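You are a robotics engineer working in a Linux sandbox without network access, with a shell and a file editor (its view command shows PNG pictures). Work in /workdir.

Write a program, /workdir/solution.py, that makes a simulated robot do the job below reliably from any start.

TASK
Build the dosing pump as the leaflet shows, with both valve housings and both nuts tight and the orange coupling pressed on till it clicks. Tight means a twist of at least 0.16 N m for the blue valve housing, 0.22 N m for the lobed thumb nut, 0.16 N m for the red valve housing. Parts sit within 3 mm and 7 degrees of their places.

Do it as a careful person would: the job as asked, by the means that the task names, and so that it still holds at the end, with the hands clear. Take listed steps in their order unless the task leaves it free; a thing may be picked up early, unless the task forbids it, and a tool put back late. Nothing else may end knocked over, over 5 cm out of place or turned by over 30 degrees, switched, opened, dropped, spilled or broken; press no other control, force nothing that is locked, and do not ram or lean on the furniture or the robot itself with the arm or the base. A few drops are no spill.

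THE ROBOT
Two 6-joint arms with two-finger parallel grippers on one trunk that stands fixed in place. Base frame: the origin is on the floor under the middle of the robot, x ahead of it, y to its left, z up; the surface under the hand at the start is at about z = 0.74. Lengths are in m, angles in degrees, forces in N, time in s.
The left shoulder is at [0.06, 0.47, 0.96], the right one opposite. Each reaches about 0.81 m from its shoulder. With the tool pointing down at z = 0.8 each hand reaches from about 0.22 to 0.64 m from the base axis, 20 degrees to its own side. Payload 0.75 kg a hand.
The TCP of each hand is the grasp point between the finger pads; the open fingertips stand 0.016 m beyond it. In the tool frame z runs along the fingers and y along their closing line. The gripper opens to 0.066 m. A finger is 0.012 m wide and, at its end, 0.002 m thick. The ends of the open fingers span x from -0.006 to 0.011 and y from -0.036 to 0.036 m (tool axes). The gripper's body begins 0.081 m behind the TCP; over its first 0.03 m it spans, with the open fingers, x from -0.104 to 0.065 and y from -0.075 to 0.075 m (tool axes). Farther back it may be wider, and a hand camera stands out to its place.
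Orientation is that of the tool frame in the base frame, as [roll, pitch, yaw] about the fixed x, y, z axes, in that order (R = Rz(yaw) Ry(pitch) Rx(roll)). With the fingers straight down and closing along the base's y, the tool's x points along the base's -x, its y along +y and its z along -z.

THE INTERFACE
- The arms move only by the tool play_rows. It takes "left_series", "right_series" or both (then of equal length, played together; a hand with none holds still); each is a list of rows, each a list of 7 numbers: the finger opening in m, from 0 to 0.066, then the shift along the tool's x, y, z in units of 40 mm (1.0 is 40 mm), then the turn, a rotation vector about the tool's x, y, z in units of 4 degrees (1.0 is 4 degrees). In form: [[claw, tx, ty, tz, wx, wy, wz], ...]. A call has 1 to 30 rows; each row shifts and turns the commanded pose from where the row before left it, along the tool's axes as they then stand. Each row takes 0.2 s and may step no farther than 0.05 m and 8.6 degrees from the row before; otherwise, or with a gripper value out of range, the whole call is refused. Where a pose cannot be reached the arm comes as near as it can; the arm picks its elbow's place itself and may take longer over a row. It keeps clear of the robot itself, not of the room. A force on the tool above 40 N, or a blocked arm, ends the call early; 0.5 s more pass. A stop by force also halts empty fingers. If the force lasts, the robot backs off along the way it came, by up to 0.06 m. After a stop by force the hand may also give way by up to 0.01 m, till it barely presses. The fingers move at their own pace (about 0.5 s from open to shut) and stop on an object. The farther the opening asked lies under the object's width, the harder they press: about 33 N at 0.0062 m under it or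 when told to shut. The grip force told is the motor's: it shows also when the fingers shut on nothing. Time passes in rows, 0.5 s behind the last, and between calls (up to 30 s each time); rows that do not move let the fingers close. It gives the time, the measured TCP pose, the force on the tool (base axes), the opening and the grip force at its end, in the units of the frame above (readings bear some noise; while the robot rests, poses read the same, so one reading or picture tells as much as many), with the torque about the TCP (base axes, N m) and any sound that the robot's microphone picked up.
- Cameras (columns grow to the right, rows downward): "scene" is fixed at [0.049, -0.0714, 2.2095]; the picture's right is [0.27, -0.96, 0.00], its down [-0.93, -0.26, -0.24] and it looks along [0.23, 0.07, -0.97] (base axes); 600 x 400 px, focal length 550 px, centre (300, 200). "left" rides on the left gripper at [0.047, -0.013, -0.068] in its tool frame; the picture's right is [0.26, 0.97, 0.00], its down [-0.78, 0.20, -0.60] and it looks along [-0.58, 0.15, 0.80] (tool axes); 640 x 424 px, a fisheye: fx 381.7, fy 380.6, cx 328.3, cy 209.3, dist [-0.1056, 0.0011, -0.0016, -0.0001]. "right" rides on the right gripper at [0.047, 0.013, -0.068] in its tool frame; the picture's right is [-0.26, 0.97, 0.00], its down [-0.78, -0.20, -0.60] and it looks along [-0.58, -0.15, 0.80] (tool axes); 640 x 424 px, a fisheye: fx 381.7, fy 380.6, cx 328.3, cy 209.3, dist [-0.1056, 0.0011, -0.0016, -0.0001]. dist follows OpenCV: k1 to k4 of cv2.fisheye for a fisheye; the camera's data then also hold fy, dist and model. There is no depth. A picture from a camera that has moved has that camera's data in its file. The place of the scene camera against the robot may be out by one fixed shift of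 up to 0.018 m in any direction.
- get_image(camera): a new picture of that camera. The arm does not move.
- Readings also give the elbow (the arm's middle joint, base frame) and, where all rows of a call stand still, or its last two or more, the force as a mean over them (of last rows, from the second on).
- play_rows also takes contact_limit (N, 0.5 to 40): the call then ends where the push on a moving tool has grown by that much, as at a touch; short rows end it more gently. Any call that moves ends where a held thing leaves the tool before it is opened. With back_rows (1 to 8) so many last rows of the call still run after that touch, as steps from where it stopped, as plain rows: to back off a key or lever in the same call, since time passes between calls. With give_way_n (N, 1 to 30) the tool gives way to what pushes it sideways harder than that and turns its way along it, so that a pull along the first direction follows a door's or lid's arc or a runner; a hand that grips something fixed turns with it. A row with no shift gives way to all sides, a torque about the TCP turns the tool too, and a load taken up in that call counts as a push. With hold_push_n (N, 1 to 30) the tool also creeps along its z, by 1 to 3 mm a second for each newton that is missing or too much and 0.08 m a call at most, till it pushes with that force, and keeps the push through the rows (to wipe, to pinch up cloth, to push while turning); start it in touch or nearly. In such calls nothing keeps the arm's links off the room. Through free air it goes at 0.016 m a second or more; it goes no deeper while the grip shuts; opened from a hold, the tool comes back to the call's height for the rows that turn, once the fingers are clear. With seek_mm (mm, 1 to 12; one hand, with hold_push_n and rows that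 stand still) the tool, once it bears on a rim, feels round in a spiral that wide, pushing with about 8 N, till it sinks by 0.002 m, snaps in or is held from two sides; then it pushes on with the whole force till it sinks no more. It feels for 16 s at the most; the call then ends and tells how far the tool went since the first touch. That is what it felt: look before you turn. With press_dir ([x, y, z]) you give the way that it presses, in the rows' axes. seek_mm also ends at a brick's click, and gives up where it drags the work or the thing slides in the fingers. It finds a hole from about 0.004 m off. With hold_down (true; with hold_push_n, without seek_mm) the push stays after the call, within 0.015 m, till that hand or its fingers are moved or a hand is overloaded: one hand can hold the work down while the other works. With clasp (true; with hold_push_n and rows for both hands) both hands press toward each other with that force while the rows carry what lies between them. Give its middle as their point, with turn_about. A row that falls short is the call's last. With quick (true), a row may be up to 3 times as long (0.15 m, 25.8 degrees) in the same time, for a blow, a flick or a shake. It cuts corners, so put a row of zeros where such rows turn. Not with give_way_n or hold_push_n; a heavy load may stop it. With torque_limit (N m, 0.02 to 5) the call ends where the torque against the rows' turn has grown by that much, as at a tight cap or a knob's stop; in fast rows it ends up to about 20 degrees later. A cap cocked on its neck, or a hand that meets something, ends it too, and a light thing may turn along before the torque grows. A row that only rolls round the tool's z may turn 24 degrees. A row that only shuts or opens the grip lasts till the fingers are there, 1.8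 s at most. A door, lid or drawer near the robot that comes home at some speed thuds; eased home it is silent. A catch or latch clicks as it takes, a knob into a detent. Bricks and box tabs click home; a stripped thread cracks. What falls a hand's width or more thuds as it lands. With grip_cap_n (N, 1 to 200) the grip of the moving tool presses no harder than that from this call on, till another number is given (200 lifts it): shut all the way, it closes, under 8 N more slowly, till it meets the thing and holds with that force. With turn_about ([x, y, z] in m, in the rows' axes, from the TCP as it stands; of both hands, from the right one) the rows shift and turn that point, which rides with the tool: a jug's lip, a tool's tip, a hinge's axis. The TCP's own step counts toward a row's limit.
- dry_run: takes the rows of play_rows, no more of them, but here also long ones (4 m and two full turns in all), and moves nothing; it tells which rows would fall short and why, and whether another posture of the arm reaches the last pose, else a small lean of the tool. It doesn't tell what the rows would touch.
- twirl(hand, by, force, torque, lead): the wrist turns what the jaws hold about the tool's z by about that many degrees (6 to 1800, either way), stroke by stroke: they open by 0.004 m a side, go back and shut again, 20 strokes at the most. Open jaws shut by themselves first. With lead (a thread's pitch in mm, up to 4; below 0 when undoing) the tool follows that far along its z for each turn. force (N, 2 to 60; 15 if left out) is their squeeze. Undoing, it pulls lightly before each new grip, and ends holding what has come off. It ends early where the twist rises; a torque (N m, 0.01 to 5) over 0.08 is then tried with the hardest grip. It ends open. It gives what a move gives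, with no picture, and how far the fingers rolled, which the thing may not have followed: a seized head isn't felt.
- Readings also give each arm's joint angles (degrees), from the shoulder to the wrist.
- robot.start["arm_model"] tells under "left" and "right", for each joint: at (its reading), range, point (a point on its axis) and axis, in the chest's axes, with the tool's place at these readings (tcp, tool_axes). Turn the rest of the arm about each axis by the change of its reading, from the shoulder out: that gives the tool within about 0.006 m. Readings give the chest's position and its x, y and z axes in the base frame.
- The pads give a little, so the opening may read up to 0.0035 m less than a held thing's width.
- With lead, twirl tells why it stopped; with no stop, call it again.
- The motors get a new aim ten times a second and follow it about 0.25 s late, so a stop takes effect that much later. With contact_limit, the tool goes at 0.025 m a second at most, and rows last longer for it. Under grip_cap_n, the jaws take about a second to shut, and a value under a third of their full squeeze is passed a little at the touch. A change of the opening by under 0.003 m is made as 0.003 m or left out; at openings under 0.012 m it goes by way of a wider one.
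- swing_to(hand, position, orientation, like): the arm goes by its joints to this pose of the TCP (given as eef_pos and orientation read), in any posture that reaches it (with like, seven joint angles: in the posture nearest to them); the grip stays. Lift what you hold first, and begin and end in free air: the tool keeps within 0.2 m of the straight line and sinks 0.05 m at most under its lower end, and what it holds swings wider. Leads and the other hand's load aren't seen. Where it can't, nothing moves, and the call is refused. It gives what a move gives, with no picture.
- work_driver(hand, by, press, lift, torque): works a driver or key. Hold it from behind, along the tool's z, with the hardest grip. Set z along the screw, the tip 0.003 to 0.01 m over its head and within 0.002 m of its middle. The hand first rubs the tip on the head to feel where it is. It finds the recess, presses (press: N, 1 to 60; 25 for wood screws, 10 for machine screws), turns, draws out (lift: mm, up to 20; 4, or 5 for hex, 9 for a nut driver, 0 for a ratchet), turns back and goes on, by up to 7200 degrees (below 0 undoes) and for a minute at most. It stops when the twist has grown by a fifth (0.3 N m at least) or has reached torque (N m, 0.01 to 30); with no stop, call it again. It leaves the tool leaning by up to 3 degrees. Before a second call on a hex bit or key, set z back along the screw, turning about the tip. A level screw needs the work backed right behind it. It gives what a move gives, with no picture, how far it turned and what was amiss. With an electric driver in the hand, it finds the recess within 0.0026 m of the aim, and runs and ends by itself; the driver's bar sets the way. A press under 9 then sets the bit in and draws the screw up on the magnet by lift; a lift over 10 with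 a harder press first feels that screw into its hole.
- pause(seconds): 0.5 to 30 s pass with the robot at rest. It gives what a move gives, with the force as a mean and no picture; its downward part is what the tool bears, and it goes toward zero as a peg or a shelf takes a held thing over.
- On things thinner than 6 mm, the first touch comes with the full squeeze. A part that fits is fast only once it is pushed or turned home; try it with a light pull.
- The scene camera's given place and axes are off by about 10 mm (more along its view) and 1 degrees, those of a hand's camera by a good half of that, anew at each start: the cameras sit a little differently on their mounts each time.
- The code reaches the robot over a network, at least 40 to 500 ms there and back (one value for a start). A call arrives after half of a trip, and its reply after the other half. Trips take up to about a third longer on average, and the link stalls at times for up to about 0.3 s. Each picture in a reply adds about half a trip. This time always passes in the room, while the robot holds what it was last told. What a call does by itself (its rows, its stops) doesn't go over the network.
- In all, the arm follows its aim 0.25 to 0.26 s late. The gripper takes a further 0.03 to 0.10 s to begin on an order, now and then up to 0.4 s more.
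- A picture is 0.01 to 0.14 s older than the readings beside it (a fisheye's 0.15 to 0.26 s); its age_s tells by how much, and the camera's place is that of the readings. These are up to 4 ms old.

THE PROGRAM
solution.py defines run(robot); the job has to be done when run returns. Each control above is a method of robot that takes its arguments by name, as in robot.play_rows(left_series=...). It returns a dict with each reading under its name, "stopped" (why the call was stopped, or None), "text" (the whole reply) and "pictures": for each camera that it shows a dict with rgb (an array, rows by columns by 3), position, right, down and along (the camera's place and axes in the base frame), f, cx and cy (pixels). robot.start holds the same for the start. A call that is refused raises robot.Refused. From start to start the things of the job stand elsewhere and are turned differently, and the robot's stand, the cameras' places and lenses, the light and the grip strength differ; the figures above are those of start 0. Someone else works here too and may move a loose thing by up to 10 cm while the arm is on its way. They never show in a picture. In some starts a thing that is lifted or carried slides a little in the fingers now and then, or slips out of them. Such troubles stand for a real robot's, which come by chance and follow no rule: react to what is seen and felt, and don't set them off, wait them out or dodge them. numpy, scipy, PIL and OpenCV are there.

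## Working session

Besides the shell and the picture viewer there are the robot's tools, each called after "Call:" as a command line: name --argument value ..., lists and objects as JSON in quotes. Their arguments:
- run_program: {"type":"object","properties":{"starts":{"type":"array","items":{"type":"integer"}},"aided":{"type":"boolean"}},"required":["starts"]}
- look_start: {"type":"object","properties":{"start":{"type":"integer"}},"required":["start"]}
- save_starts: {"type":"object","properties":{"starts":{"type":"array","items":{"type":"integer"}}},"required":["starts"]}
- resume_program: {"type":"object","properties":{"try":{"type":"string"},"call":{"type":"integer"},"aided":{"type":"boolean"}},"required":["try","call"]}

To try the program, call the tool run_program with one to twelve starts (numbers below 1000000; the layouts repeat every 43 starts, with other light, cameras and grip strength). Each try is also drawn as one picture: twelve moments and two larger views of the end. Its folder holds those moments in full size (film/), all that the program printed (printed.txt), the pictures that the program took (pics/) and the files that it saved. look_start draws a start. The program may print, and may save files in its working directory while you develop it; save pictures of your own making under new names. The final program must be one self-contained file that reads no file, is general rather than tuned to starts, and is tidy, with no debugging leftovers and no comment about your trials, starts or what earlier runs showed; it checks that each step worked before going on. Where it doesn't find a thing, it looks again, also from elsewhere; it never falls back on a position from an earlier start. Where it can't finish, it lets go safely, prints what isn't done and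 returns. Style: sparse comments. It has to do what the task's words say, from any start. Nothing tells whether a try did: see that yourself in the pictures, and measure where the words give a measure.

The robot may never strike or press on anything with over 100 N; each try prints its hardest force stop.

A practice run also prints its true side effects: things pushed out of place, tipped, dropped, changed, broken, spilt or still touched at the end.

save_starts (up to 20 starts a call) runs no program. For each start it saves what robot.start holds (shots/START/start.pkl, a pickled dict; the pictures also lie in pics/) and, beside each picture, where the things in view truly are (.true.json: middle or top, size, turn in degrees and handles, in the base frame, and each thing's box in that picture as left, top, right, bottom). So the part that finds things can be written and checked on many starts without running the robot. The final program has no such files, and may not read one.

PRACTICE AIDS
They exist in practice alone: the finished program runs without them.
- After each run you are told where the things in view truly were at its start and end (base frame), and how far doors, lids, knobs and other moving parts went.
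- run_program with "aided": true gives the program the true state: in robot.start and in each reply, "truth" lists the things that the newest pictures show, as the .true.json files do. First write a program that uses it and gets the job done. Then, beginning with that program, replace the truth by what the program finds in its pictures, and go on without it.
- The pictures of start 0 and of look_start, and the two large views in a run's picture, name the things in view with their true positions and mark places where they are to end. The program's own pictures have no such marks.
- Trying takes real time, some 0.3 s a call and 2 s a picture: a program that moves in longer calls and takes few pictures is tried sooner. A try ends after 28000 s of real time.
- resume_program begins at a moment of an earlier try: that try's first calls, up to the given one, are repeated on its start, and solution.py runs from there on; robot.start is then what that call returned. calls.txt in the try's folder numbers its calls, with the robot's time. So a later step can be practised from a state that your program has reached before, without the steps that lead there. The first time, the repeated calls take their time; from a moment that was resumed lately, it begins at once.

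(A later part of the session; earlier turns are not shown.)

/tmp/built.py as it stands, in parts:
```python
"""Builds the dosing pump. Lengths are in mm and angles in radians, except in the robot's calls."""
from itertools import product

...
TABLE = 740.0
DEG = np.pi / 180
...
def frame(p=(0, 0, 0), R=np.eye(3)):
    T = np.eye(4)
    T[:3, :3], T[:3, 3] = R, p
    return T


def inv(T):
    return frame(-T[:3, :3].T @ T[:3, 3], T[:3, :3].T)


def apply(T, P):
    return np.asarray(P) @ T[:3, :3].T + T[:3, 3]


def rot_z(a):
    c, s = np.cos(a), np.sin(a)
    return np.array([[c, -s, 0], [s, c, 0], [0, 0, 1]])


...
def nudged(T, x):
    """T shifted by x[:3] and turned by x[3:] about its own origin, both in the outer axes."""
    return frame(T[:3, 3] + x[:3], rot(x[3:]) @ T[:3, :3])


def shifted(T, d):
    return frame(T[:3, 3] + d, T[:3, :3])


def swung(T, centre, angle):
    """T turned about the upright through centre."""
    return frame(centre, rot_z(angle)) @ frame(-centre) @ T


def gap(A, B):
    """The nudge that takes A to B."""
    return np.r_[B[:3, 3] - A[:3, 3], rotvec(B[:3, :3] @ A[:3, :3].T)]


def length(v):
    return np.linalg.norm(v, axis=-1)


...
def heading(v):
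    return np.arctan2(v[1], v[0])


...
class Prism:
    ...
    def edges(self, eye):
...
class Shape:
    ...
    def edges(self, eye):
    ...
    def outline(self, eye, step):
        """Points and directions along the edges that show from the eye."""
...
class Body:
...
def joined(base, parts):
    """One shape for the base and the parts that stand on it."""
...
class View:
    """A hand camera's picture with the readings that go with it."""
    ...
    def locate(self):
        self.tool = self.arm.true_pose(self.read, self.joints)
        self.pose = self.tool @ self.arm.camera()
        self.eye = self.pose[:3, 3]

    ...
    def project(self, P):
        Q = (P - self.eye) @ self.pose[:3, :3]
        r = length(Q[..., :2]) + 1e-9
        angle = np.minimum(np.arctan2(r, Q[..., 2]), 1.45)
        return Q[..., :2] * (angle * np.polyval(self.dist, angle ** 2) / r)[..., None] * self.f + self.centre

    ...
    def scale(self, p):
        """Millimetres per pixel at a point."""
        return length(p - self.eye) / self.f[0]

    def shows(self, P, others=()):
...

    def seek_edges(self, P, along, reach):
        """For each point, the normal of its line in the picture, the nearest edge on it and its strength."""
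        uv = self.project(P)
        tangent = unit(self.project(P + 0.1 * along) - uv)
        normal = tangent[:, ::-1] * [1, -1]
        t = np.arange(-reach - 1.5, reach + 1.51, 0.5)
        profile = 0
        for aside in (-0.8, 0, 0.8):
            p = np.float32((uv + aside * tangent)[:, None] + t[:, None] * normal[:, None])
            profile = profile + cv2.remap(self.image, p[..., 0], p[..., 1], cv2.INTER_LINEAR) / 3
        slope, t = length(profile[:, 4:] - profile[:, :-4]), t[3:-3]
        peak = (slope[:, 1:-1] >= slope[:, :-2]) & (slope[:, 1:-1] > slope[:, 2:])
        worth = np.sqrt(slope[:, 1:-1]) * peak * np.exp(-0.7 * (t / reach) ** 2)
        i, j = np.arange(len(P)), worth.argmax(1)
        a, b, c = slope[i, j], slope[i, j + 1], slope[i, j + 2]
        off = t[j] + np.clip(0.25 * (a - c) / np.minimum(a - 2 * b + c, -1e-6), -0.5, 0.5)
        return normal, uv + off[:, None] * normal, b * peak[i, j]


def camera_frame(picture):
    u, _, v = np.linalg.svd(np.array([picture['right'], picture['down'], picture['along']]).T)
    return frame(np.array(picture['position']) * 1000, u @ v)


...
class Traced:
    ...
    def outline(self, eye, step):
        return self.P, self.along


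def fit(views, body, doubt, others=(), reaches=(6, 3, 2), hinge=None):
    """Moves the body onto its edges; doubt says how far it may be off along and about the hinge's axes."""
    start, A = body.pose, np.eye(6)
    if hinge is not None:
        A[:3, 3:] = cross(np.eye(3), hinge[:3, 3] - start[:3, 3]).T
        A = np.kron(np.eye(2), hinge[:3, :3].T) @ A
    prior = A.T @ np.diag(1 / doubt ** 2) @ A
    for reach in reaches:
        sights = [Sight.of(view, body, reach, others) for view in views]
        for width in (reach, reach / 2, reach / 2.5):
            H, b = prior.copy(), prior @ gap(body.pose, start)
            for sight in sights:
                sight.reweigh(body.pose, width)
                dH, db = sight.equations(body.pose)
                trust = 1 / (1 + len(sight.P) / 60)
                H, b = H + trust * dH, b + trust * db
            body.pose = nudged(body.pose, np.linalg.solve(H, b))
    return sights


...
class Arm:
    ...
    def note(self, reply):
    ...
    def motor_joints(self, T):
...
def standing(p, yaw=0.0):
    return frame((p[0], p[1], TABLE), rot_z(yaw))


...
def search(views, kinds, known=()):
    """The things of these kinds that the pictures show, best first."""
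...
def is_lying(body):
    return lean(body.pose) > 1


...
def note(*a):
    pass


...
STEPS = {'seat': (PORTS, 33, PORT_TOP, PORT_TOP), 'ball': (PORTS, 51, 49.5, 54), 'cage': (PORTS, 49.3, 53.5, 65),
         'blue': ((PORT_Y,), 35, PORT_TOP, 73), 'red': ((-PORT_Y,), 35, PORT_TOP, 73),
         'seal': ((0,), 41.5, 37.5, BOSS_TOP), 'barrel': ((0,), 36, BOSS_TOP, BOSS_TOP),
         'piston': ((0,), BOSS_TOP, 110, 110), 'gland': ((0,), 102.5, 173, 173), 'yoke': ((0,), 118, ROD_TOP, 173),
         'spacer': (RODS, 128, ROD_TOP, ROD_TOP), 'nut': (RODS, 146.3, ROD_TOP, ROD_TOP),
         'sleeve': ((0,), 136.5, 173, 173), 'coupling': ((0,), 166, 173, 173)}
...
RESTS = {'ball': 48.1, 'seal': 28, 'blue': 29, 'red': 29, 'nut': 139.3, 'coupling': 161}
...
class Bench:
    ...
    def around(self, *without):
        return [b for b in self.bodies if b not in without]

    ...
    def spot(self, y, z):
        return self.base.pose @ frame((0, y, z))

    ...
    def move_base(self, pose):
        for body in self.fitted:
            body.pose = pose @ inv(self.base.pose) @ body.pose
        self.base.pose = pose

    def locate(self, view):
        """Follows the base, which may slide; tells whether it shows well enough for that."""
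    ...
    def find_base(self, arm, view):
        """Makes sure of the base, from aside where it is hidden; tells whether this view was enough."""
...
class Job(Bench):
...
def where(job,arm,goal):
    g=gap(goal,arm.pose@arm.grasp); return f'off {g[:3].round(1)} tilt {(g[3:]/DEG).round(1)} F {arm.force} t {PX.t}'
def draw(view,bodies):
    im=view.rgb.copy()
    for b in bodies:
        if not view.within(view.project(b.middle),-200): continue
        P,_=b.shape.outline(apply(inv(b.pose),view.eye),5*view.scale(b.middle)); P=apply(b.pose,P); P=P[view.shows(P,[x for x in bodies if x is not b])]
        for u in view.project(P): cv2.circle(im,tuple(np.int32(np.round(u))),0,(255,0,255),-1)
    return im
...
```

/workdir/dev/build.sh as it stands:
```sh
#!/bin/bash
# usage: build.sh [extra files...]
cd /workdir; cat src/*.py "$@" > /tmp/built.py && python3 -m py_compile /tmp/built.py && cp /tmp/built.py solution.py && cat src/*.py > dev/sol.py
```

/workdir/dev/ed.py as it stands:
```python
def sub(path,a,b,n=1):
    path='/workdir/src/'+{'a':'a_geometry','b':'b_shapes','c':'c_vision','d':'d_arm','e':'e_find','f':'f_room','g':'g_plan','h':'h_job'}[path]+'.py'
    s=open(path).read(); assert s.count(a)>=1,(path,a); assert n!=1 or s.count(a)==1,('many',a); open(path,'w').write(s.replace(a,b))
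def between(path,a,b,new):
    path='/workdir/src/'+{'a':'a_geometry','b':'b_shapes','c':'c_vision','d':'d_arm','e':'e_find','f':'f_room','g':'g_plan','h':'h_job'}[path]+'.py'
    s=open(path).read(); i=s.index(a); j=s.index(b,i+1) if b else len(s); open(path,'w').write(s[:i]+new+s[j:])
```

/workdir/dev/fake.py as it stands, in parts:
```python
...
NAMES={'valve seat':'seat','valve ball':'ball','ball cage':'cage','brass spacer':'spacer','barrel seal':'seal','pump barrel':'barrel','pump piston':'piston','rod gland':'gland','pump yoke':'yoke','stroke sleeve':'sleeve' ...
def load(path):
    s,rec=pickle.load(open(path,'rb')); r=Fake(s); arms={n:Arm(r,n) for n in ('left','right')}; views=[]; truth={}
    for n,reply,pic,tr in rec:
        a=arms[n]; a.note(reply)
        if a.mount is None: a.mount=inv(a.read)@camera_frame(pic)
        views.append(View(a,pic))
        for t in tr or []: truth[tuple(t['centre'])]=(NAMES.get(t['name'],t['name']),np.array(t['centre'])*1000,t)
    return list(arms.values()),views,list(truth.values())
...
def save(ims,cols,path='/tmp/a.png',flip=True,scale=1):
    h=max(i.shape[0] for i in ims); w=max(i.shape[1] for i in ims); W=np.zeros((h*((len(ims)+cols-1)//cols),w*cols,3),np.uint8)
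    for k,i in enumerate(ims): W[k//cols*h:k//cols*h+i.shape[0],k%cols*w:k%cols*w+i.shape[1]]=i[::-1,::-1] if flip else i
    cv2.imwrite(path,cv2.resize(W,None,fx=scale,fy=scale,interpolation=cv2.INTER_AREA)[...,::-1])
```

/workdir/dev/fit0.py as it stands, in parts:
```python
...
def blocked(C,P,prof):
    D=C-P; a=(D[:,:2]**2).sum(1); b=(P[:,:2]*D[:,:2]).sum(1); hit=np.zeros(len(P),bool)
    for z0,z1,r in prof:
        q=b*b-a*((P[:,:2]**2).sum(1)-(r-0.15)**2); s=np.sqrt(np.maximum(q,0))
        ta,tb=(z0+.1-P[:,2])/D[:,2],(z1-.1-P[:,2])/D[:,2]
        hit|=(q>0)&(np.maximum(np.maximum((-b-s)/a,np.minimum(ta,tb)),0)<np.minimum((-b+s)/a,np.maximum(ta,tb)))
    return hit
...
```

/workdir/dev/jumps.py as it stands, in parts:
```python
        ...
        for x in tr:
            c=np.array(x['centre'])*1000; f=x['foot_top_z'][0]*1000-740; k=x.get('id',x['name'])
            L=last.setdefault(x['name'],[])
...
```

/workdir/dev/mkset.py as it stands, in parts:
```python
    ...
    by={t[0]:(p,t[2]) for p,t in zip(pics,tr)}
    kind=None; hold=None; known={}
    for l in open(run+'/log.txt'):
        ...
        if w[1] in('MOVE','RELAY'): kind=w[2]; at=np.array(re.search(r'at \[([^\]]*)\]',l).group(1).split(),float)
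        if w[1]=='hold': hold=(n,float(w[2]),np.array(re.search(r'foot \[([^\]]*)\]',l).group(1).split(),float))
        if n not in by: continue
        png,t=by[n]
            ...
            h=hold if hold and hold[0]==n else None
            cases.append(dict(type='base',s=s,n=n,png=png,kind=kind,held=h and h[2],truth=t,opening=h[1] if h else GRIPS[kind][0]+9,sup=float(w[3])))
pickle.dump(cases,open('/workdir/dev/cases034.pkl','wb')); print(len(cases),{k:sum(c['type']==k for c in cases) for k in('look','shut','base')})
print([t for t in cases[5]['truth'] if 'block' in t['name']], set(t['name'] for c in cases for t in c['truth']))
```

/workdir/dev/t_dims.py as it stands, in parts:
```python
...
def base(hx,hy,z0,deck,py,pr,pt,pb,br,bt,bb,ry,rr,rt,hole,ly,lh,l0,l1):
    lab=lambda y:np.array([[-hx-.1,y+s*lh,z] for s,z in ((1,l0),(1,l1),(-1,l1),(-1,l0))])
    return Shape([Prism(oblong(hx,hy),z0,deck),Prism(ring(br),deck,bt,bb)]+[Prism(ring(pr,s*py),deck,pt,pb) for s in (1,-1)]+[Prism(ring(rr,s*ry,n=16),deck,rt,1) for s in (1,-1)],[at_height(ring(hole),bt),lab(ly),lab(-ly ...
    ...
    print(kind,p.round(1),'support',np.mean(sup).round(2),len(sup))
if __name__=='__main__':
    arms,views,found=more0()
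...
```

```bash
cd /workdir/dev; cat ed.py; cat > e1.py <<'E'
from ed import *
sub('c','''    def seek_edges(self''','''    @cached_property
    def ridges(self):
        """For each of eight directions, the pixels on an edge that runs across it."""
        soft = cv2.GaussianBlur(self.image, (0, 0), 0.7)
        dx, dy = (cv2.Sobel(soft, -1, *order, scale=0.25) for order in ((1, 0), (0, 1)))
        ways = np.float32([(np.cos(a), np.sin(a)) for a in np.arange(8) * np.pi / 8])
        slopes = np.array([length(c * dx + s * dy) for c, s in ways])
        least = np.maximum(0.85 * slopes.max(0), 5.5)
        return [(slope > least) & (slope >= ndimage.shift(slope, way[::-1], order=1))
                & (slope > ndimage.shift(slope, -way[::-1], order=1)) for slope, way in zip(slopes, ways)]

    def nearness(self, uv, normal, width):
        """How near each pixel is to an edge with that normal; neutral where the view is blocked."""
        far = np.array([cv2.distanceTransform(np.uint8(~ridge), cv2.DIST_L2, 3) for ridge in self.ridges])
        way = np.round(np.arctan2(normal[:, 1], normal[:, 0]) * 8 / np.pi).astype(int) % 8
        u, v = np.clip(np.round(uv).astype(int), 0, self.size - 1).transpose(2, 0, 1)
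        return np.where(self.hidden[v, u], 0.3, np.exp(-0.5 * (far[way, v, u] / width) ** 2))

    def seek_edges(self''')
sub('a','from itertools import product','from functools import cached_property\nfrom itertools import product')
sub('c','''def fit(views, body''','''def scan(view, body, others, span, turns=(0,), count=4):
    """The poses, slid by up to span and turned, in which the thing's outline best meets the picture's edges."""
    step = max(2.5 * view.scale(body.middle), span / 14)
    P, along = body.shape.outline(apply(inv(body.pose), view.eye), 5 * view.scale(body.middle))
    P, along = apply(body.pose, P), along @ body.pose[:3, :3].T
    seen = np.flatnonzero(view.shows(P, [b for b in others if b is not body]))
    if len(seen) < 10:
        return []
    seen = seen[::len(seen) // 250 + 1]
    P, centre = P[seen], P[seen].mean(0)
    normal = (view.project(P + 0.1 * along[seen]) - view.project(P))[:, ::-1] * [1, -1]
    line = np.arange(-int(span / step), int(span / step) + 1) * step
    axes = np.eye(3) if is_lying(body) else rot_z(heading(body.pose[:, 0]))
    slides = np.array([(x, y, 0) for x in line for y in line]) @ axes.T
    uv = np.vstack([view.project(apply(swung(np.eye(4), centre, a), P) + slides[:, None]) for a in turns])
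    score = view.nearness(uv, normal, max(2.0, 0.6 * step / view.scale(body.middle))).mean(1)
    score = score.reshape(len(turns), len(line), len(line))
    peaks = np.flatnonzero(score == ndimage.maximum_filter(score, (3, 5, 5)))
    return [shifted(swung(body.pose, centre, turns[i // len(slides)]), slides[i % len(slides)])
            for i in peaks[np.argsort(-score.flat[peaks])][:count]]


def fit(views, body''')
E
python3 e1.py; ./build.sh; cat > t_base.py <<'E'
from fake import *
import json,sys
cases=pickle.load(open('cases034.pkl','rb'))
LONG=NAMES
def setup(c):
    d=pickle.load(open(f'/workdir/runs/034_start{c["s"]}/ck_survey.pkl','rb')); job=Job.__new__(Job); job.__dict__.update(d['job']); job.missed=[]
    job.loose=[Body(*b[:2]) for b in d['loose']]; job.fitted=[]; job.base=Body(*d['base'][:2]); job.arms=[]
    for s in d['arms']:
        a=Arm.__new__(Arm); a.__dict__.update(s); job.arms.append(a)
    pic=json.load(open(c['png'][:-4]+'.json')); pic['rgb']=cv2.imread(c['png'])[...,::-1].copy(); arm=job.arms['right' in c['png'].split('/')[-1]]
    arm.read=camera_frame(pic)@inv(arm.mount); arm.joints=arm.motor_joints(arm.read); arm.opening=c['opening']
    view=View(arm,pic); b=job.base.pose[:3,3]
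    order=list(STEPS); 
    job.loose=[x for x in job.loose if order.index(x.kind)>order.index(c['kind'])]
    for k in order[:order.index(c['kind'])]:
        for y in STEPS[k][0]: job.fitted.append(Body(k,job.spot(y,RESTS.get(k,STEPS[k][1]))))
    for t in c['truth']:
        p=np.array(t['centre'])*1000; f=t['foot_top_z'][0]*1000-740
        if LONG[t['name']]==c['kind'] and f>20 and (c.get('held') is None or abs(f+740-c['held'][2])>6 or length(p[:2]-c['held'][:2])>20):
            y=min(STEPS[c['kind']][0],key=lambda y:abs(b[1]+y-p[1]))
            if length(job.spot(y,0)[:2,3]-p[:2])<16: job.fitted.append(Body(c['kind'],job.spot(y,f)))
    if c.get('held') is not None: job.loose.append(Body(c['kind'],frame(c['held'],rot_z(heading(job.base.pose[:,0])))))
    return job,arm,view
if __name__=='__main__':
    rng=np.random.default_rng(0); res=[]
    for i,c in enumerate(cases):
        if c['type']!='base' or i%int(sys.argv[1])!=int(sys.argv[2]): continue
        job,arm,view=setup(c); ref=job.base.pose; t0=time.time(); out=[]
        for off in (np.zeros(6),np.r_[rng.uniform(-6,6,2),0,0,0,rng.uniform(-2,2)*DEG]):
            job.move_base(nudged(ref,off)); ok=job.locate(view); at=view.eye*[1,1,0]; p=apply(inv(ref),at)*[0,1,0]; p[1]=np.clip(p[1],-102,102)
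            out.append((ok,job.last,(apply(job.base.pose,p)-apply(ref,p))[:2],job.base.pose))
        res.append((i,c['s'],c['n'],arm.name,c['kind'],c['sup'],out,time.time()-t0))
    pickle.dump(res,open(f'/tmp/base_{sys.argv[2]}.pkl','wb'))
E
cat > e2.py <<'E'
from ed import *
between('h','    def locate(self, view):','    def find_base(','''    def locate(self, view):
        """Follows the base, which may slide; tells whether it shows well enough for that."""
        last = standing(self.base.pose[:3, 3], heading(self.base.pose[:, 0]))
        firm = [b for b in self.fitted if b.kind not in ('ball', 'seal', 'nut', 'coupling')]
        shape, others, found = joined(self.base, firm), self.around(self.base, *firm), []
        for pose in [last] + scan(view, Body('base', last, shape), others, 11, np.arange(-3, 4) * 1.3 * DEG):
            probe = Body('base', pose, shape)
            sight = fit([view], probe, np.array([3, 3, 0.8, 0.002, 0.002, 0.02]), others, (4, 3, 2))[0]
            support = sight.support(probe.pose)
            found.append((support - 0.003 * length(gap(last, probe.pose)[:2]), len(sight.P), probe.pose))
        best = max(found, key=lambda f: f[0]); self.last = sorted([(round(f[0], 2), f[1], *gap(best[2], f[2])[:2].round(1)) for f in found], reverse=True)
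        note('  base support %.2f n %d' % best[:2], gap(self.base.pose, best[2])[:3].round(1), 'z %.1f yaw %.1f' % (best[2][2, 3] - TABLE, heading(best[2][:, 0]) / DEG))
        if best[0] < 0.42 or best[1] < 60:
            return False
        self.move_base(best[2])
        return True

''')
E
python3 e2.py; ./build.sh; cat > r_base.py <<'E'
import pickle,numpy as np
np.set_printoptions(precision=1,suppress=True)
res=sorted(pickle.load(open('/tmp/base_0.pkl','rb'))+pickle.load(open('/tmp/base_1.pkl','rb')),key=lambda r:r[0])
print(len(res),'time',np.mean([r[-1] for r in res])/2,'mean support',np.mean([r[6][0][1][0][0] for r in res]))
prev={}
for i,s,n,arm,kind,sup,out,t in res:
    a,b=out; rival=max([f[0] for f in a[1] if np.hypot(f[2],f[3])>2]+[0]); step=np.linalg.norm(a[2]-prev.get((s,arm),a[2])); prev[s,arm]=a[2]
    if np.linalg.norm(a[2]-b[2])>0.8 or not a[0] or a[1][0][0]-rival<0.06 or step>2.5: print(i,s,n,arm,kind,'old',sup,'|',a[0],a[1][0][0],a[1][0][1],a[2],'|',b[0],b[1][0][0],b[2],'rival',rival,'step %.1f'%step)
E
(python3 t_base.py 2 0 & python3 t_base.py 2 1; wait); python3 r_base.py
```

```text
def sub(path,a,b,n=1):
    path='/workdir/src/'+{'a':'a_geometry','b':'b_shapes','c':'c_vision','d':'d_arm','e':'e_find','f':'f_room','g':'g_plan','h':'h_job'}[path]+'.py'
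    s=open(path).read(); assert s.count(a)>=1,(path,a); assert n!=1 or s.count(a)==1,('many',a); open(path,'w').write(s.replace(a,b))
def between(path,a,b,new):
    path='/workdir/src/'+{'a':'a_geometry','b':'b_shapes','c':'c_vision','d':'d_arm','e':'e_find','f':'f_room','g':'g_plan','h':'h_job'}[path]+'.py'
    s=open(path).read(); i=s.index(a); j=s.index(b,i+1) if b else len(s); open(path,'w').write(s[:i]+new+s[j:])Traceback (most recent call last):
  File "/workdir/dev/t_base.py", line 28, in <module>
    job,arm,view=setup(c); ref=job.base.pose; t0=time.time(); out=[]
                 ~~~~~^^^
  File "/workdir/dev/t_base.py", line 12, in setup
    view=View(arm,pic); b=job.base.pose[:3,3]
  File "/workdir/dev/sol.py", line 301, in __init__
    self.settle()
    ~~~~~~~~~~~^^
  File "/workdir/dev/sol.py", line 310, in settle
    self.locate()
    ~~~~~~~~~~~^^
  File "/workdir/dev/sol.py", line 304, in locate
    self.tool = self.arm.true_pose(self.read, self.joints)
                ~~~~~~~~~~~~~~~~~~^^^^^^^^^^^^^^^^^^^^^^^^
  File "/workdir/dev/sol.py", line 597, in true_pose
    return self.true_at(q) @ inv(self.motor_pose(q)) @ read
           ~~~~~~~~~~~~^^^
  File "/workdir/dev/sol.py", line 594, in true_at
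    return self.foot() @ self.motor_pose(q + self.error[6:12])
                                         ~~^~~~~~~~~~~~~~~~~~
TypeError: unsupported operand type(s) for +: 'NoneType' and 'float'
Traceback (most recent call last):
  File "/workdir/dev/r_base.py", line 3, in <module>
    res=sorted(pickle.load(open('/tmp/base_0.pkl','rb'))+pickle.load(open('/tmp/base_1.pkl','rb')),key=lambda r:r[0])
                           ~~~~^^^^^^^^^^^^^^^^^^^^^^^^
FileNotFoundError: [Errno 2] No such file or directory: '/tmp/base_0.pkl'
```

```bash
cd /workdir/dev; sed -i 's/        job,arm,view=setup(c); ref/        try: job,arm,view=setup(c)\n        except TypeError: print("skip",c["s"],c["n"],c["png"]); continue\n        ref/' t_base.py; (python3 t_base.py 2 0 & python3 t_base.py 2 1; wait); python3 r_base.py
```

```text
skip 4 997 /workdir/runs/034_start4/pics/1055_right.png
247 time 0.6458164250802415 mean support 0.6381781376518219
12 1 167 right seat old 0.72 | True 0.71 1298 [-0.5  0.1] | True 0.66 [-0.   1.5] rival 0.47 step 0.0
35 1 359 left blue old 0.5 | True 0.5 484 [ 2.1 -4.2] | True 0.49 [ 2.1 -4.2] rival 0.33 step 4.9
36 1 362 left blue old 0.52 | True 0.76 833 [-1.1  0.6] | True 0.74 [-1.1  0.6] rival 0.09 step 5.7
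56 2 54 left seat old 0.5 | True 0.48 407 [ 0.1 -1. ] | True 0.51 [ 0.3 -2.4] rival 0.36 step 0.0
63 2 117 right seat old 0.82 | True 0.81 532 [-0.9  0.3] | True 0.76 [-1.1  1.3] rival 0.62 step 0.0
68 2 162 left ball old 0.6 | True 0.59 724 [ 1.  -1.1] | True 0.53 [ 1.7 -2.6] rival 0 step 0.9
104 3 157 right seat old 0.68 | True 0.66 872 [-0.6 -0.3] | True 0.63 [-0.3  1. ] rival 0.46 step 0.0
105 3 169 right seat old 0.72 | True 0.68 961 [-0.3 -0.3] | True 0.64 [0.  1.2] rival 0 step 0.3
122 4 129 left seat old 0.72 | True 0.64 502 [-1.2 -1.9] | True 0.64 [-1.4 -2.9] rival 0 step 1.5
132 4 210 left ball old 0.59 | True 0.6 591 [ 0.5 -0.8] | True 0.55 [ 1.2 -2.2] rival 0.21 step 1.1
145 4 343 left cage old 0.78 | True 0.83 356 [-0.1 -0.5] | True 0.75 [-0.1 -2.1] rival 0.07 step 0.7
146 4 357 left cage old 0.76 | True 0.69 702 [-0.5 -0.1] | True 0.67 [-0.4 -1.7] rival 0.44 step 0.5
154 4 427 left blue old 0.45 | True 0.51 565 [-1.2 -4.6] | True 0.5 [-1.1 -5.5] rival 0.47 step 4.5
155 4 430 left blue old 0.68 | True 0.67 633 [-0.7  0.3] | True 0.66 [-0.7  0.3] rival 0.09 step 4.9
165 4 522 left blue old 0.67 | True 0.67 609 [-0.1 -0.6] | True 0.57 [ 0.4 -2.3] rival 0.25 step 0.9
171 4 583 right red old 0.73 | True 0.61 640 [ 0.5 -0.1] | True 0.56 [0.4 6.4] rival 0.57 step 1.6
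177 4 642 right red old 0.7 | True 0.46 467 [-1.7 -1.3] | True 0.44 [-2.5  2.1] rival 0.4 step 0.3
178 4 651 right red old 0.79 | True 0.43 436 [-1.1 -0.4] | True 0.49 [-1.5 -0.9] rival 0.4 step 1.1
180 4 668 right red old 0.72 | False 0.4 486 [0. 0.] | True 0.5 [-2.1 -0.9] rival 0.4 step 2.5
186 4 723 left seal old 0.74 | True 0.53 764 [0.5 0.5] | True 0.44 [-0.5  4.7] rival 0.44 step 1.8
189 4 738 left barrel old 0.72 | True 0.68 463 [-0.6  0.2] | True 0.59 [ 1.8 -1.3] rival 0.45 step 1.2
201 4 827 right yoke old 0.0 | False 0.0 0 [0. 0.] | False 0.0 [ 7.3 -4.5] rival 0 step 2.5
202 4 830 right yoke old 0.21 | False 0.26 320 [0. 0.] | False 0.24 [ 7.3 -4.5] rival 0.11 step 0.0
205 4 858 right yoke old 0.0 | False 0.0 0 [0. 0.] | False 0.0 [-5.6 -1.4] rival 0 step 0.0
206 4 861 right yoke old 0.18 | False 0.2 209 [0. 0.] | False 0.18 [-5.6 -1.4] rival 0.06 step 0.0
209 4 893 left yoke old 0.0 | False 0.0 0 [0. 0.] | False 0.13 [-0.1  5.7] rival 0 step 1.3
210 4 896 left yoke old 0.76 | True 0.66 516 [-2.8  1.3] | True 0.63 [-2.7  1.2] rival 0.23 step 3.1
218 4 957 right spacer old 0.62 | True 0.65 861 [ 1.  -0.1] | True 0.63 [ 0.6 -0.3] rival 0.27 step 2.9
222 4 983 right nut old 0.69 | True 0.7 396 [-3.3 -1.6] | True 0.69 [-3.3 -1.6] rival 0.18 step 4.8
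223 4 994 right nut old 0.72 | True 0.63 576 [-0.7 -0.3] | True 0.62 [-0.6 -0.3] rival 0 step 3.0
235 4 1088 right nut old 0.52 | True 0.52 138 [-3.6 -0. ] | True 0.44 [-3.6 -2.4] rival 0.12 step 1.2
243 4 1171 right nut old 0.62 | True 0.57 238 [-3.1  0.6] | True 0.61 [-4.2  0.4] rival 0.28 step 1.3
273 7 68 left seat old 0.63 | True 0.61 859 [ 0.5 -0.6] | True 0.52 [ 1.5 -0.7] rival 0 step 1.3
283 8 82 left seat old 0.72 | True 0.73 993 [0.  0.1] | True 0.68 [ 0.9 -1.2] rival 0.37 step 0.0
284 8 92 left seat old 0.72 | True 0.68 1122 [ 0.3 -0.4] | True 0.64 [ 1.2 -1.7] rival 0 step 0.5
346 12 55 left seat old 0.43 | True 0.54 540 [-0.5  0. ] | False 0.42 [ 0.6 -2.2] rival 0.39 step 0.0
352 12 108 right seat old 0.64 | True 0.62 782 [-0.1  2.1] | True 0.63 [-0.1  0.1] rival 0.62 step 0.0
353 12 122 right seat old 0.72 | True 0.67 845 [-0.3  0.7] | True 0.66 [-0.2  2.4] rival 0.22 step 1.5
370 12 272 left cage old 0.63 | True 0.71 404 [-1.  -1.2] | True 0.61 [-1.1  0.3] rival 0.6 step 1.2
412 12 651 left barrel old 0.63 | True 0.81 441 [-0.3  0.7] | True 0.65 [-4.8 -0. ] rival 0.62 step 1.2
413 12 661 left barrel old 0.59 | True 0.62 845 [ 0. -0.] | True 0.57 [ 1.2 -0.7] rival 0.43 step 0.8
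424 12 738 right yoke old 0.0 | False 0.0 0 [0. 0.] | False 0.0 [3. 1.] rival 0 step 0.6
425 12 741 right yoke old 0.35 | False 0.34 480 [0. 0.] | False 0.33 [2.2 3.8] rival 0.17 step 0.0
450 12 945 right nut old 0.65 | True 0.64 218 [-1. -0.] | True 0.64 [-1.8 -0.8] rival 0.18 step 0.6
455 12 1001 right nut old 0.69 | True 0.64 777 [-1.3 -0.3] | False 0.4 [ 0.4 -5.9] rival 0.18 step 0.1
465 12 1215 right nut old 0.72 | False 0.4 293 [0. 0.] | False 0.33 [-4.3 -2.2] rival 0.32 step 2.0
```

```bash
cd /workdir/dev; cat > v_base.py <<'E'
from t_base import *
ims=[]
for i in map(int,sys.argv[1:]):
    c=cases[i]; job,arm,view=setup(c); ok=job.locate(view); print(i,ok,job.last)
    im=draw(view,job.bodies,hid=False); r=np.any(view.ridges,0); e=view.rgb//2; e[r]=255
    ims+=[im,e]
save(ims,4)
E
python3 v_base.py 35 154 177 465 455 171
```

```text
35 True [(np.float64(0.5), 484, np.float64(0.0), np.float64(0.0)), (np.float64(0.33), 349, np.float64(0.1), np.float64(11.7)), (np.float64(0.25), 271, np.float64(-9.3), np.float64(-1.5)), (np.float64(0.2), 283, np.float64(-0.4), np.float64(4.9)), (np.float64(0.07), 140, np.float64(-9.7), np.float64(6.5))]
154 True [(np.float64(0.51), 565, np.float64(0.0), np.float64(0.0)), (np.float64(0.47), 498, np.float64(-0.0), np.float64(4.1)), (np.float64(0.46), 484, np.float64(0.0), np.float64(8.6)), (np.float64(0.22), 297, np.float64(-9.7), np.float64(-2.0))]
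177 True [(np.float64(0.46), 467, np.float64(0.0), np.float64(0.0)), (np.float64(0.4), 375, np.float64(-0.9), np.float64(9.4)), (np.float64(0.33), 416, np.float64(-1.0), np.float64(-7.6)), (np.float64(0.25), 239, np.float64(2.4), np.float64(1.4)), (np.float64(0.24), 227, np.float64(10.2), np.float64(-3.5))]
465 False [(np.float64(0.4), 293, np.float64(0.0), np.float64(0.0)), (np.float64(0.32), 244, np.float64(0.2), np.float64(7.0)), (np.float64(0.32), 238, np.float64(-0.2), np.float64(0.0)), (np.float64(0.19), 167, np.float64(-8.9), np.float64(-1.4)), (np.float64(0.18), 155, np.float64(4.0), np.float64(2.3))]
455 True [(np.float64(0.64), 777, np.float64(0.0), np.float64(0.0)), (np.float64(0.5), 725, np.float64(1.1), np.float64(0.2)), (np.float64(0.18), 300, np.float64(5.7), np.float64(-8.4)), (np.float64(0.17), 285, np.float64(10.8), np.float64(1.8)), (np.float64(0.11), 273, np.float64(6.0), np.float64(10.1))]
171 True [(np.float64(0.61), 640, np.float64(0.0), np.float64(0.0)), (np.float64(0.61), 640, np.float64(0.0), np.float64(0.0)), (np.float64(0.57), 595, np.float64(0.0), np.float64(-4.9)), (np.float64(0.56), 608, np.float64(-0.0), np.float64(7.0))]
```

View /tmp/a.png

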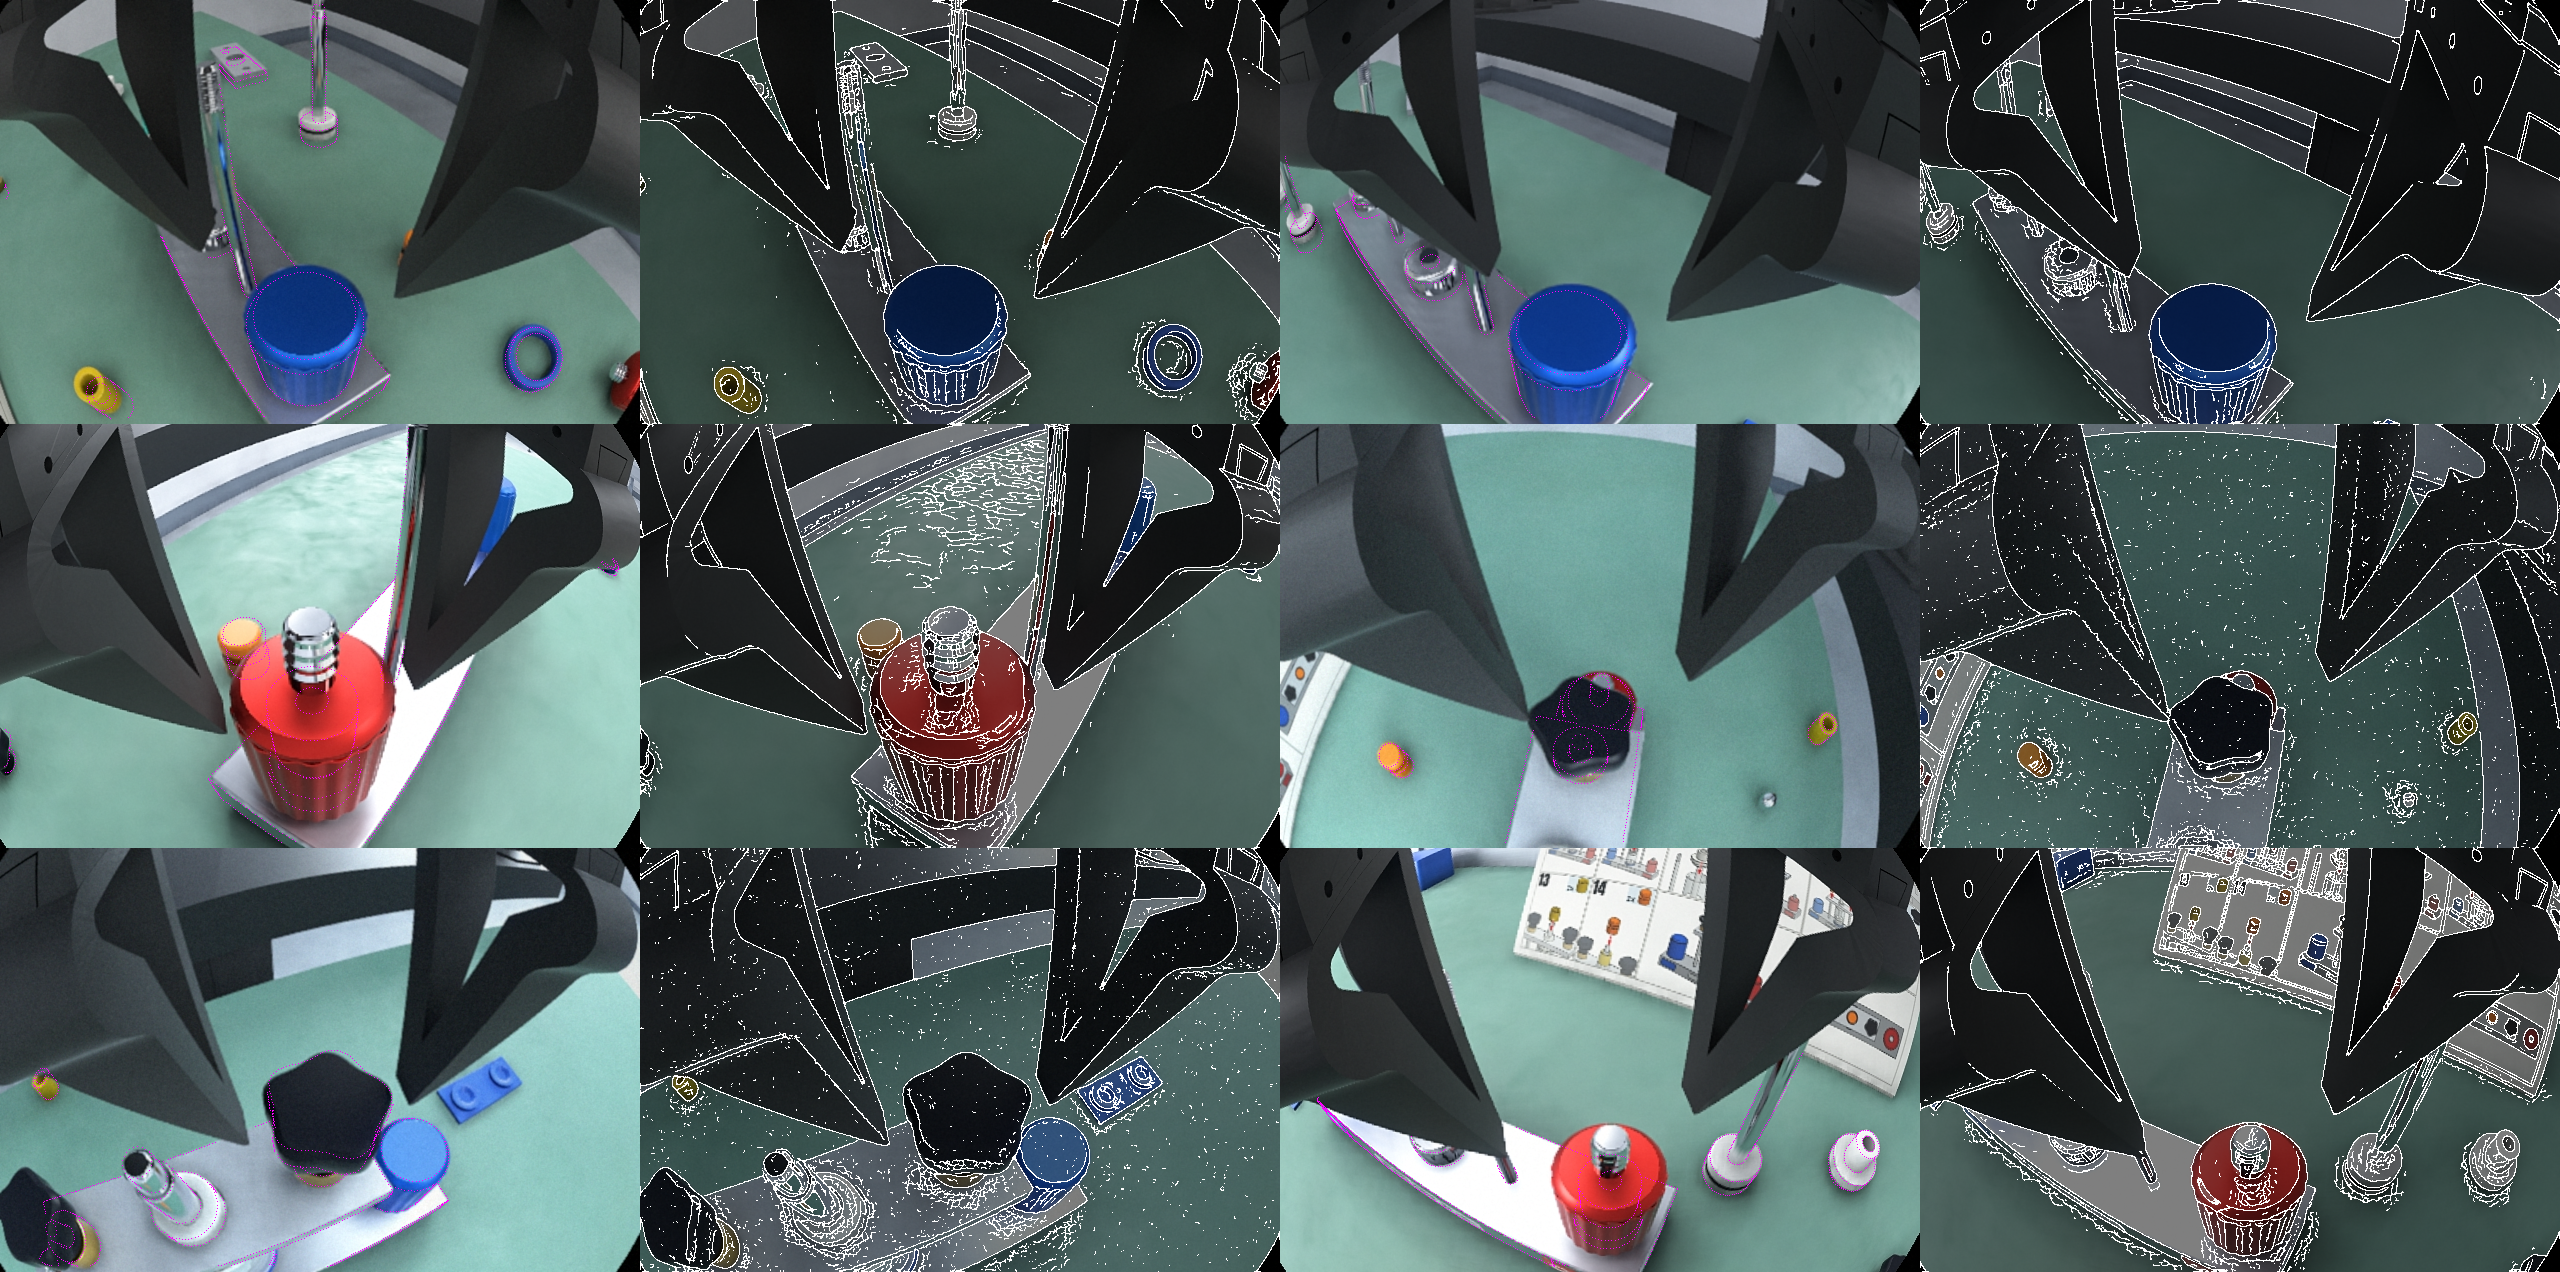

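```bash
cd /workdir/dev; python3 - <<'E'
s=open('mkset.py').read()
s=s.replace("kind=None; hold=None; known={}","kind=None; hold=None; known={}; site=None")
s=s.replace("        if w[1]=='hold':","        if w[1]=='MOVE': site=np.array(re.search(r'to \\[([^\\]]*)\\]',l).group(1).split(),float)\n        if w[1]=='stroke' or w[1]=='tighten': pass\n        if w[1]=='hold':")
s=s.replace("held=h and h[2],","held=h and h[2],site=site,done=list(known.get(kind,[])),")
s=s.replace("        if n not in by: continue","        if w[1] in('gauge','stroke') and not any(length(site-p)<20 for p in known.get(kind,[])): known.setdefault(kind,[]).append(site)\n        if n not in by: continue")
open('mkset.py','w').write(s)
s=open('t_base.py').read()
i=s.index("    for t in c['truth']:"); j=s.index("    if c.get('held') is not None")
s=s[:i]+'''    k=c['kind']; done=c.get('done',[])
    if c['type']=='base' and c['held'] is None and k!='yoke' and not any(length(c['site']-p)<20 for p in done): done=done+[c['site']]
    for p in done:
        y=min(STEPS[k][0],key=lambda y:abs(b[1]+y-p[1])); z=[t['foot_top_z'][0]*1000-740 for t in c['truth'] if LONG[t['name']]==k and length(np.array(t['centre'][:2])*1000-p[:2])<16]
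        job.fitted.append(Body(k,job.spot(y,z[0] if z and k!='ball' else (RESTS.get(k,STEPS[k][1])+STEPS[k][1])/2)))
'''+s[j:]
open('t_base.py','w').write(s)
E
python3 mkset.py >/dev/null; cat > e1.py <<'E'
from ed import *
sub('c',"np.maximum(0.85 * slopes.max(0), 5.5)","np.maximum(0.85 * slopes.max(0), 8)")
sub('h',"0.002, 0.002, 0.02]), others, (4, 3, 2))[0]","0.002, 0.002, 0.02]), others, (6, 4, 2.5))[0]")
sub('c',"turns=(0,), count=4","turns=(0,), count=5")
E
python3 e1.py; ./build.sh; (python3 t_base.py 2 0 & python3 t_base.py 2 1; wait); python3 r_base.py
```

```text
skip 4 997 /workdir/runs/034_start4/pics/1055_right.png
247 time 0.684651635436394 mean support 0.6628744939271255
12 1 167 right seat old 0.72 | True 0.71 1319 [-0.5  0.2] | True 0.66 [-0.1  1.4] rival 0.5 step 0.0
35 1 359 left blue old 0.5 | True 0.5 550 [ 2.  -4.1] | False 0.39 [ 1. -1.] rival 0.31 step 5.8
36 1 362 left blue old 0.52 | True 0.77 841 [-1.1  0.5] | True 0.76 [-1.1  0.5] rival 0.2 step 5.6
67 2 145 left ball old 0.54 | True 0.54 806 [ 0.1 -0.8] | True 0.45 [ 0.7 -1.9] rival 0 step 0.4
68 2 162 left ball old 0.6 | True 0.59 747 [ 1.  -1.1] | True 0.54 [ 1.7 -2.4] rival 0 step 1.0
77 2 242 left cage old 0.61 | True 0.83 424 [ 0.6 -2.5] | True 0.73 [ 0.6 -0.9] rival 0.4 step 1.4
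122 4 129 left seat old 0.72 | True 0.67 585 [-1.  -1.6] | True 0.67 [-1.3 -2.7] rival 0 step 1.2
132 4 210 left ball old 0.59 | True 0.6 590 [ 0.4 -0.7] | True 0.57 [ 1.2 -2.2] rival 0 step 1.0
145 4 343 left cage old 0.78 | True 0.84 358 [-0.1 -0.5] | True 0.73 [-0.1 -2.1] rival 0 step 0.6
154 4 427 left blue old 0.45 | True 0.51 630 [-1.1 -5.7] | True 0.47 [-1.6 -5.1] rival 0.43 step 5.6
155 4 430 left blue old 0.68 | True 0.67 638 [-0.8  0.3] | True 0.66 [-0.8  0.3] rival 0 step 6.0
165 4 522 left blue old 0.67 | True 0.7 630 [-0.1 -0.5] | True 0.57 [ 0.3 -1.8] rival 0.18 step 0.8
186 4 723 left seal old 0.74 | True 0.75 1142 [-0.8  1. ] | True 0.46 [-0.3  4.6] rival 0.43 step 0.6
189 4 738 left barrel old 0.72 | True 0.66 472 [-0.7  0.2] | True 0.57 [ 1.4 -1.1] rival 0.56 step 0.7
201 4 827 right yoke old 0.0 | False 0.0 0 [0. 0.] | False 0.0 [ 7.3 -4.5] rival 0 step 2.7
202 4 830 right yoke old 0.21 | False 0.25 332 [0. 0.] | False 0.24 [ 7.3 -4.5] rival 0.1 step 0.0
205 4 858 right yoke old 0.0 | False 0.0 0 [0. 0.] | False 0.0 [-5.6 -1.4] rival 0 step 0.0
206 4 861 right yoke old 0.18 | False 0.19 216 [0. 0.] | False 0.18 [-5.6 -1.4] rival 0.07 step 0.0
209 4 893 left yoke old 0.0 | False 0.0 0 [0. 0.] | False 0.15 [-0.1  5.7] rival 0 step 1.1
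210 4 896 left yoke old 0.76 | True 0.63 533 [-2.8  1.3] | True 0.62 [-2.7  1.2] rival 0 step 3.1
211 4 913 left yoke old 0.7 | False 0.35 567 [0. 0.] | False 0.35 [-2.2 -2.8] rival 0.07 step 3.1
218 4 957 right spacer old 0.62 | True 0.63 899 [ 0.7 -0.1] | True 0.63 [ 0.6 -0.2] rival 0.29 step 2.6
222 4 983 right nut old 0.69 | True 0.71 406 [-3.  -1.5] | True 0.68 [-3.3 -1.7] rival 0.13 step 3.3
223 4 994 right nut old 0.72 | True 0.73 580 [-0.7 -0.3] | True 0.68 [-0.7 -0.3] rival 0.19 step 2.6
243 4 1171 right nut old 0.62 | True 0.59 253 [-3.2  0.5] | True 0.61 [-4.1  0.4] rival 0.17 step 1.2
283 8 82 left seat old 0.72 | True 0.73 1020 [0.  0.1] | True 0.68 [ 0.5 -1.2] rival 0.46 step 0.0
284 8 92 left seat old 0.72 | True 0.71 1158 [ 0.4 -0.4] | True 0.66 [ 1.2 -1.6] rival 0.15 step 0.6
304 9 119 right seat old 0.66 | True 0.61 535 [-0.3 -0.5] | True 0.54 [ 0.3 -2.1] rival 0.01 step 0.2
314 9 216 right ball old 0.75 | True 0.77 741 [0.4 0.7] | True 0.68 [0.8 2.2] rival 0 step 0.5
346 12 55 left seat old 0.43 | True 0.43 564 [-0.4  0.1] | False 0.41 [ 0.6 -2.2] rival 0.35 step 0.0
352 12 108 right seat old 0.64 | True 0.63 810 [-0.   2.1] | True 0.63 [-0.2  0.2] rival 0 step 0.0
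353 12 122 right seat old 0.72 | True 0.68 877 [-0.4  0.8] | True 0.67 [-0.2  2.4] rival 0.26 step 1.4
358 12 163 right ball old 0.48 | True 0.54 522 [-0.5  0.4] | False 0.4 [-7.  1.] rival 0.44 step 0.4
412 12 651 left barrel old 0.63 | True 0.8 444 [-0.5  0.8] | True 0.67 [-5.   0.2] rival 0.35 step 1.1
413 12 661 left barrel old 0.59 | True 0.64 864 [-0.8  0.5] | True 0.56 [ 0.3 -0.1] rival 0.41 step 0.5
424 12 738 right yoke old 0.0 | False 0.0 0 [0. 0.] | False 0.0 [3. 1.] rival 0 step 0.7
425 12 741 right yoke old 0.35 | False 0.33 487 [0. 0.] | False 0.32 [2.2 3.8] rival 0.14 step 0.0
427 12 766 right yoke old 0.64 | False 0.3 517 [0. 0.] | False 0.3 [-2.2 -3.9] rival 0.26 step 0.8
```

```bash
cd /workdir/dev; cat > v_base.py <<'E'
from t_base import *
ims=[]
for i in map(int,sys.argv[1:]):
    c=cases[i]; job,arm,view=setup(c); ok=job.locate(view); print(i,ok,[tuple(map(float,f)) for f in job.last][:3], job.base.pose[2,3], (arm.joints/DEG).round())
    ims+=[draw(view,job.bodies,up=2,box=(80,0,560,260))]
save(ims,2)
E
python3 v_base.py 346 358 35 154
```

```text
346 True [(0.43, 564.0, 0.0, 0.0), (0.42, 569.0, -0.1, 0.0), (0.35, 489.0, -0.2, 9.9)] 739.9753318206042 [-53.  50.  58.   7.  59. -16.]
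358 True [(0.54, 522.0, 0.0, 0.0), (0.44, 504.0, 2.1, 0.1), (0.42, 509.0, 2.1, 0.1)] 740.0293396421432 [ 32.  25. 104.  16.  41. -48.]
35 True [(0.5, 550.0, 0.0, 0.0), (0.31, 394.0, 0.1, 11.4), (0.22, 369.0, -0.1, 4.8)] 741.05075556537 [-34.  60.  27. -12.  90. 103.]
154 True [(0.51, 630.0, 0.0, 0.0), (0.43, 558.0, -0.0, 4.5)] 740.955928174194 [-37.  56.  39. -12.  92. 118.]
```

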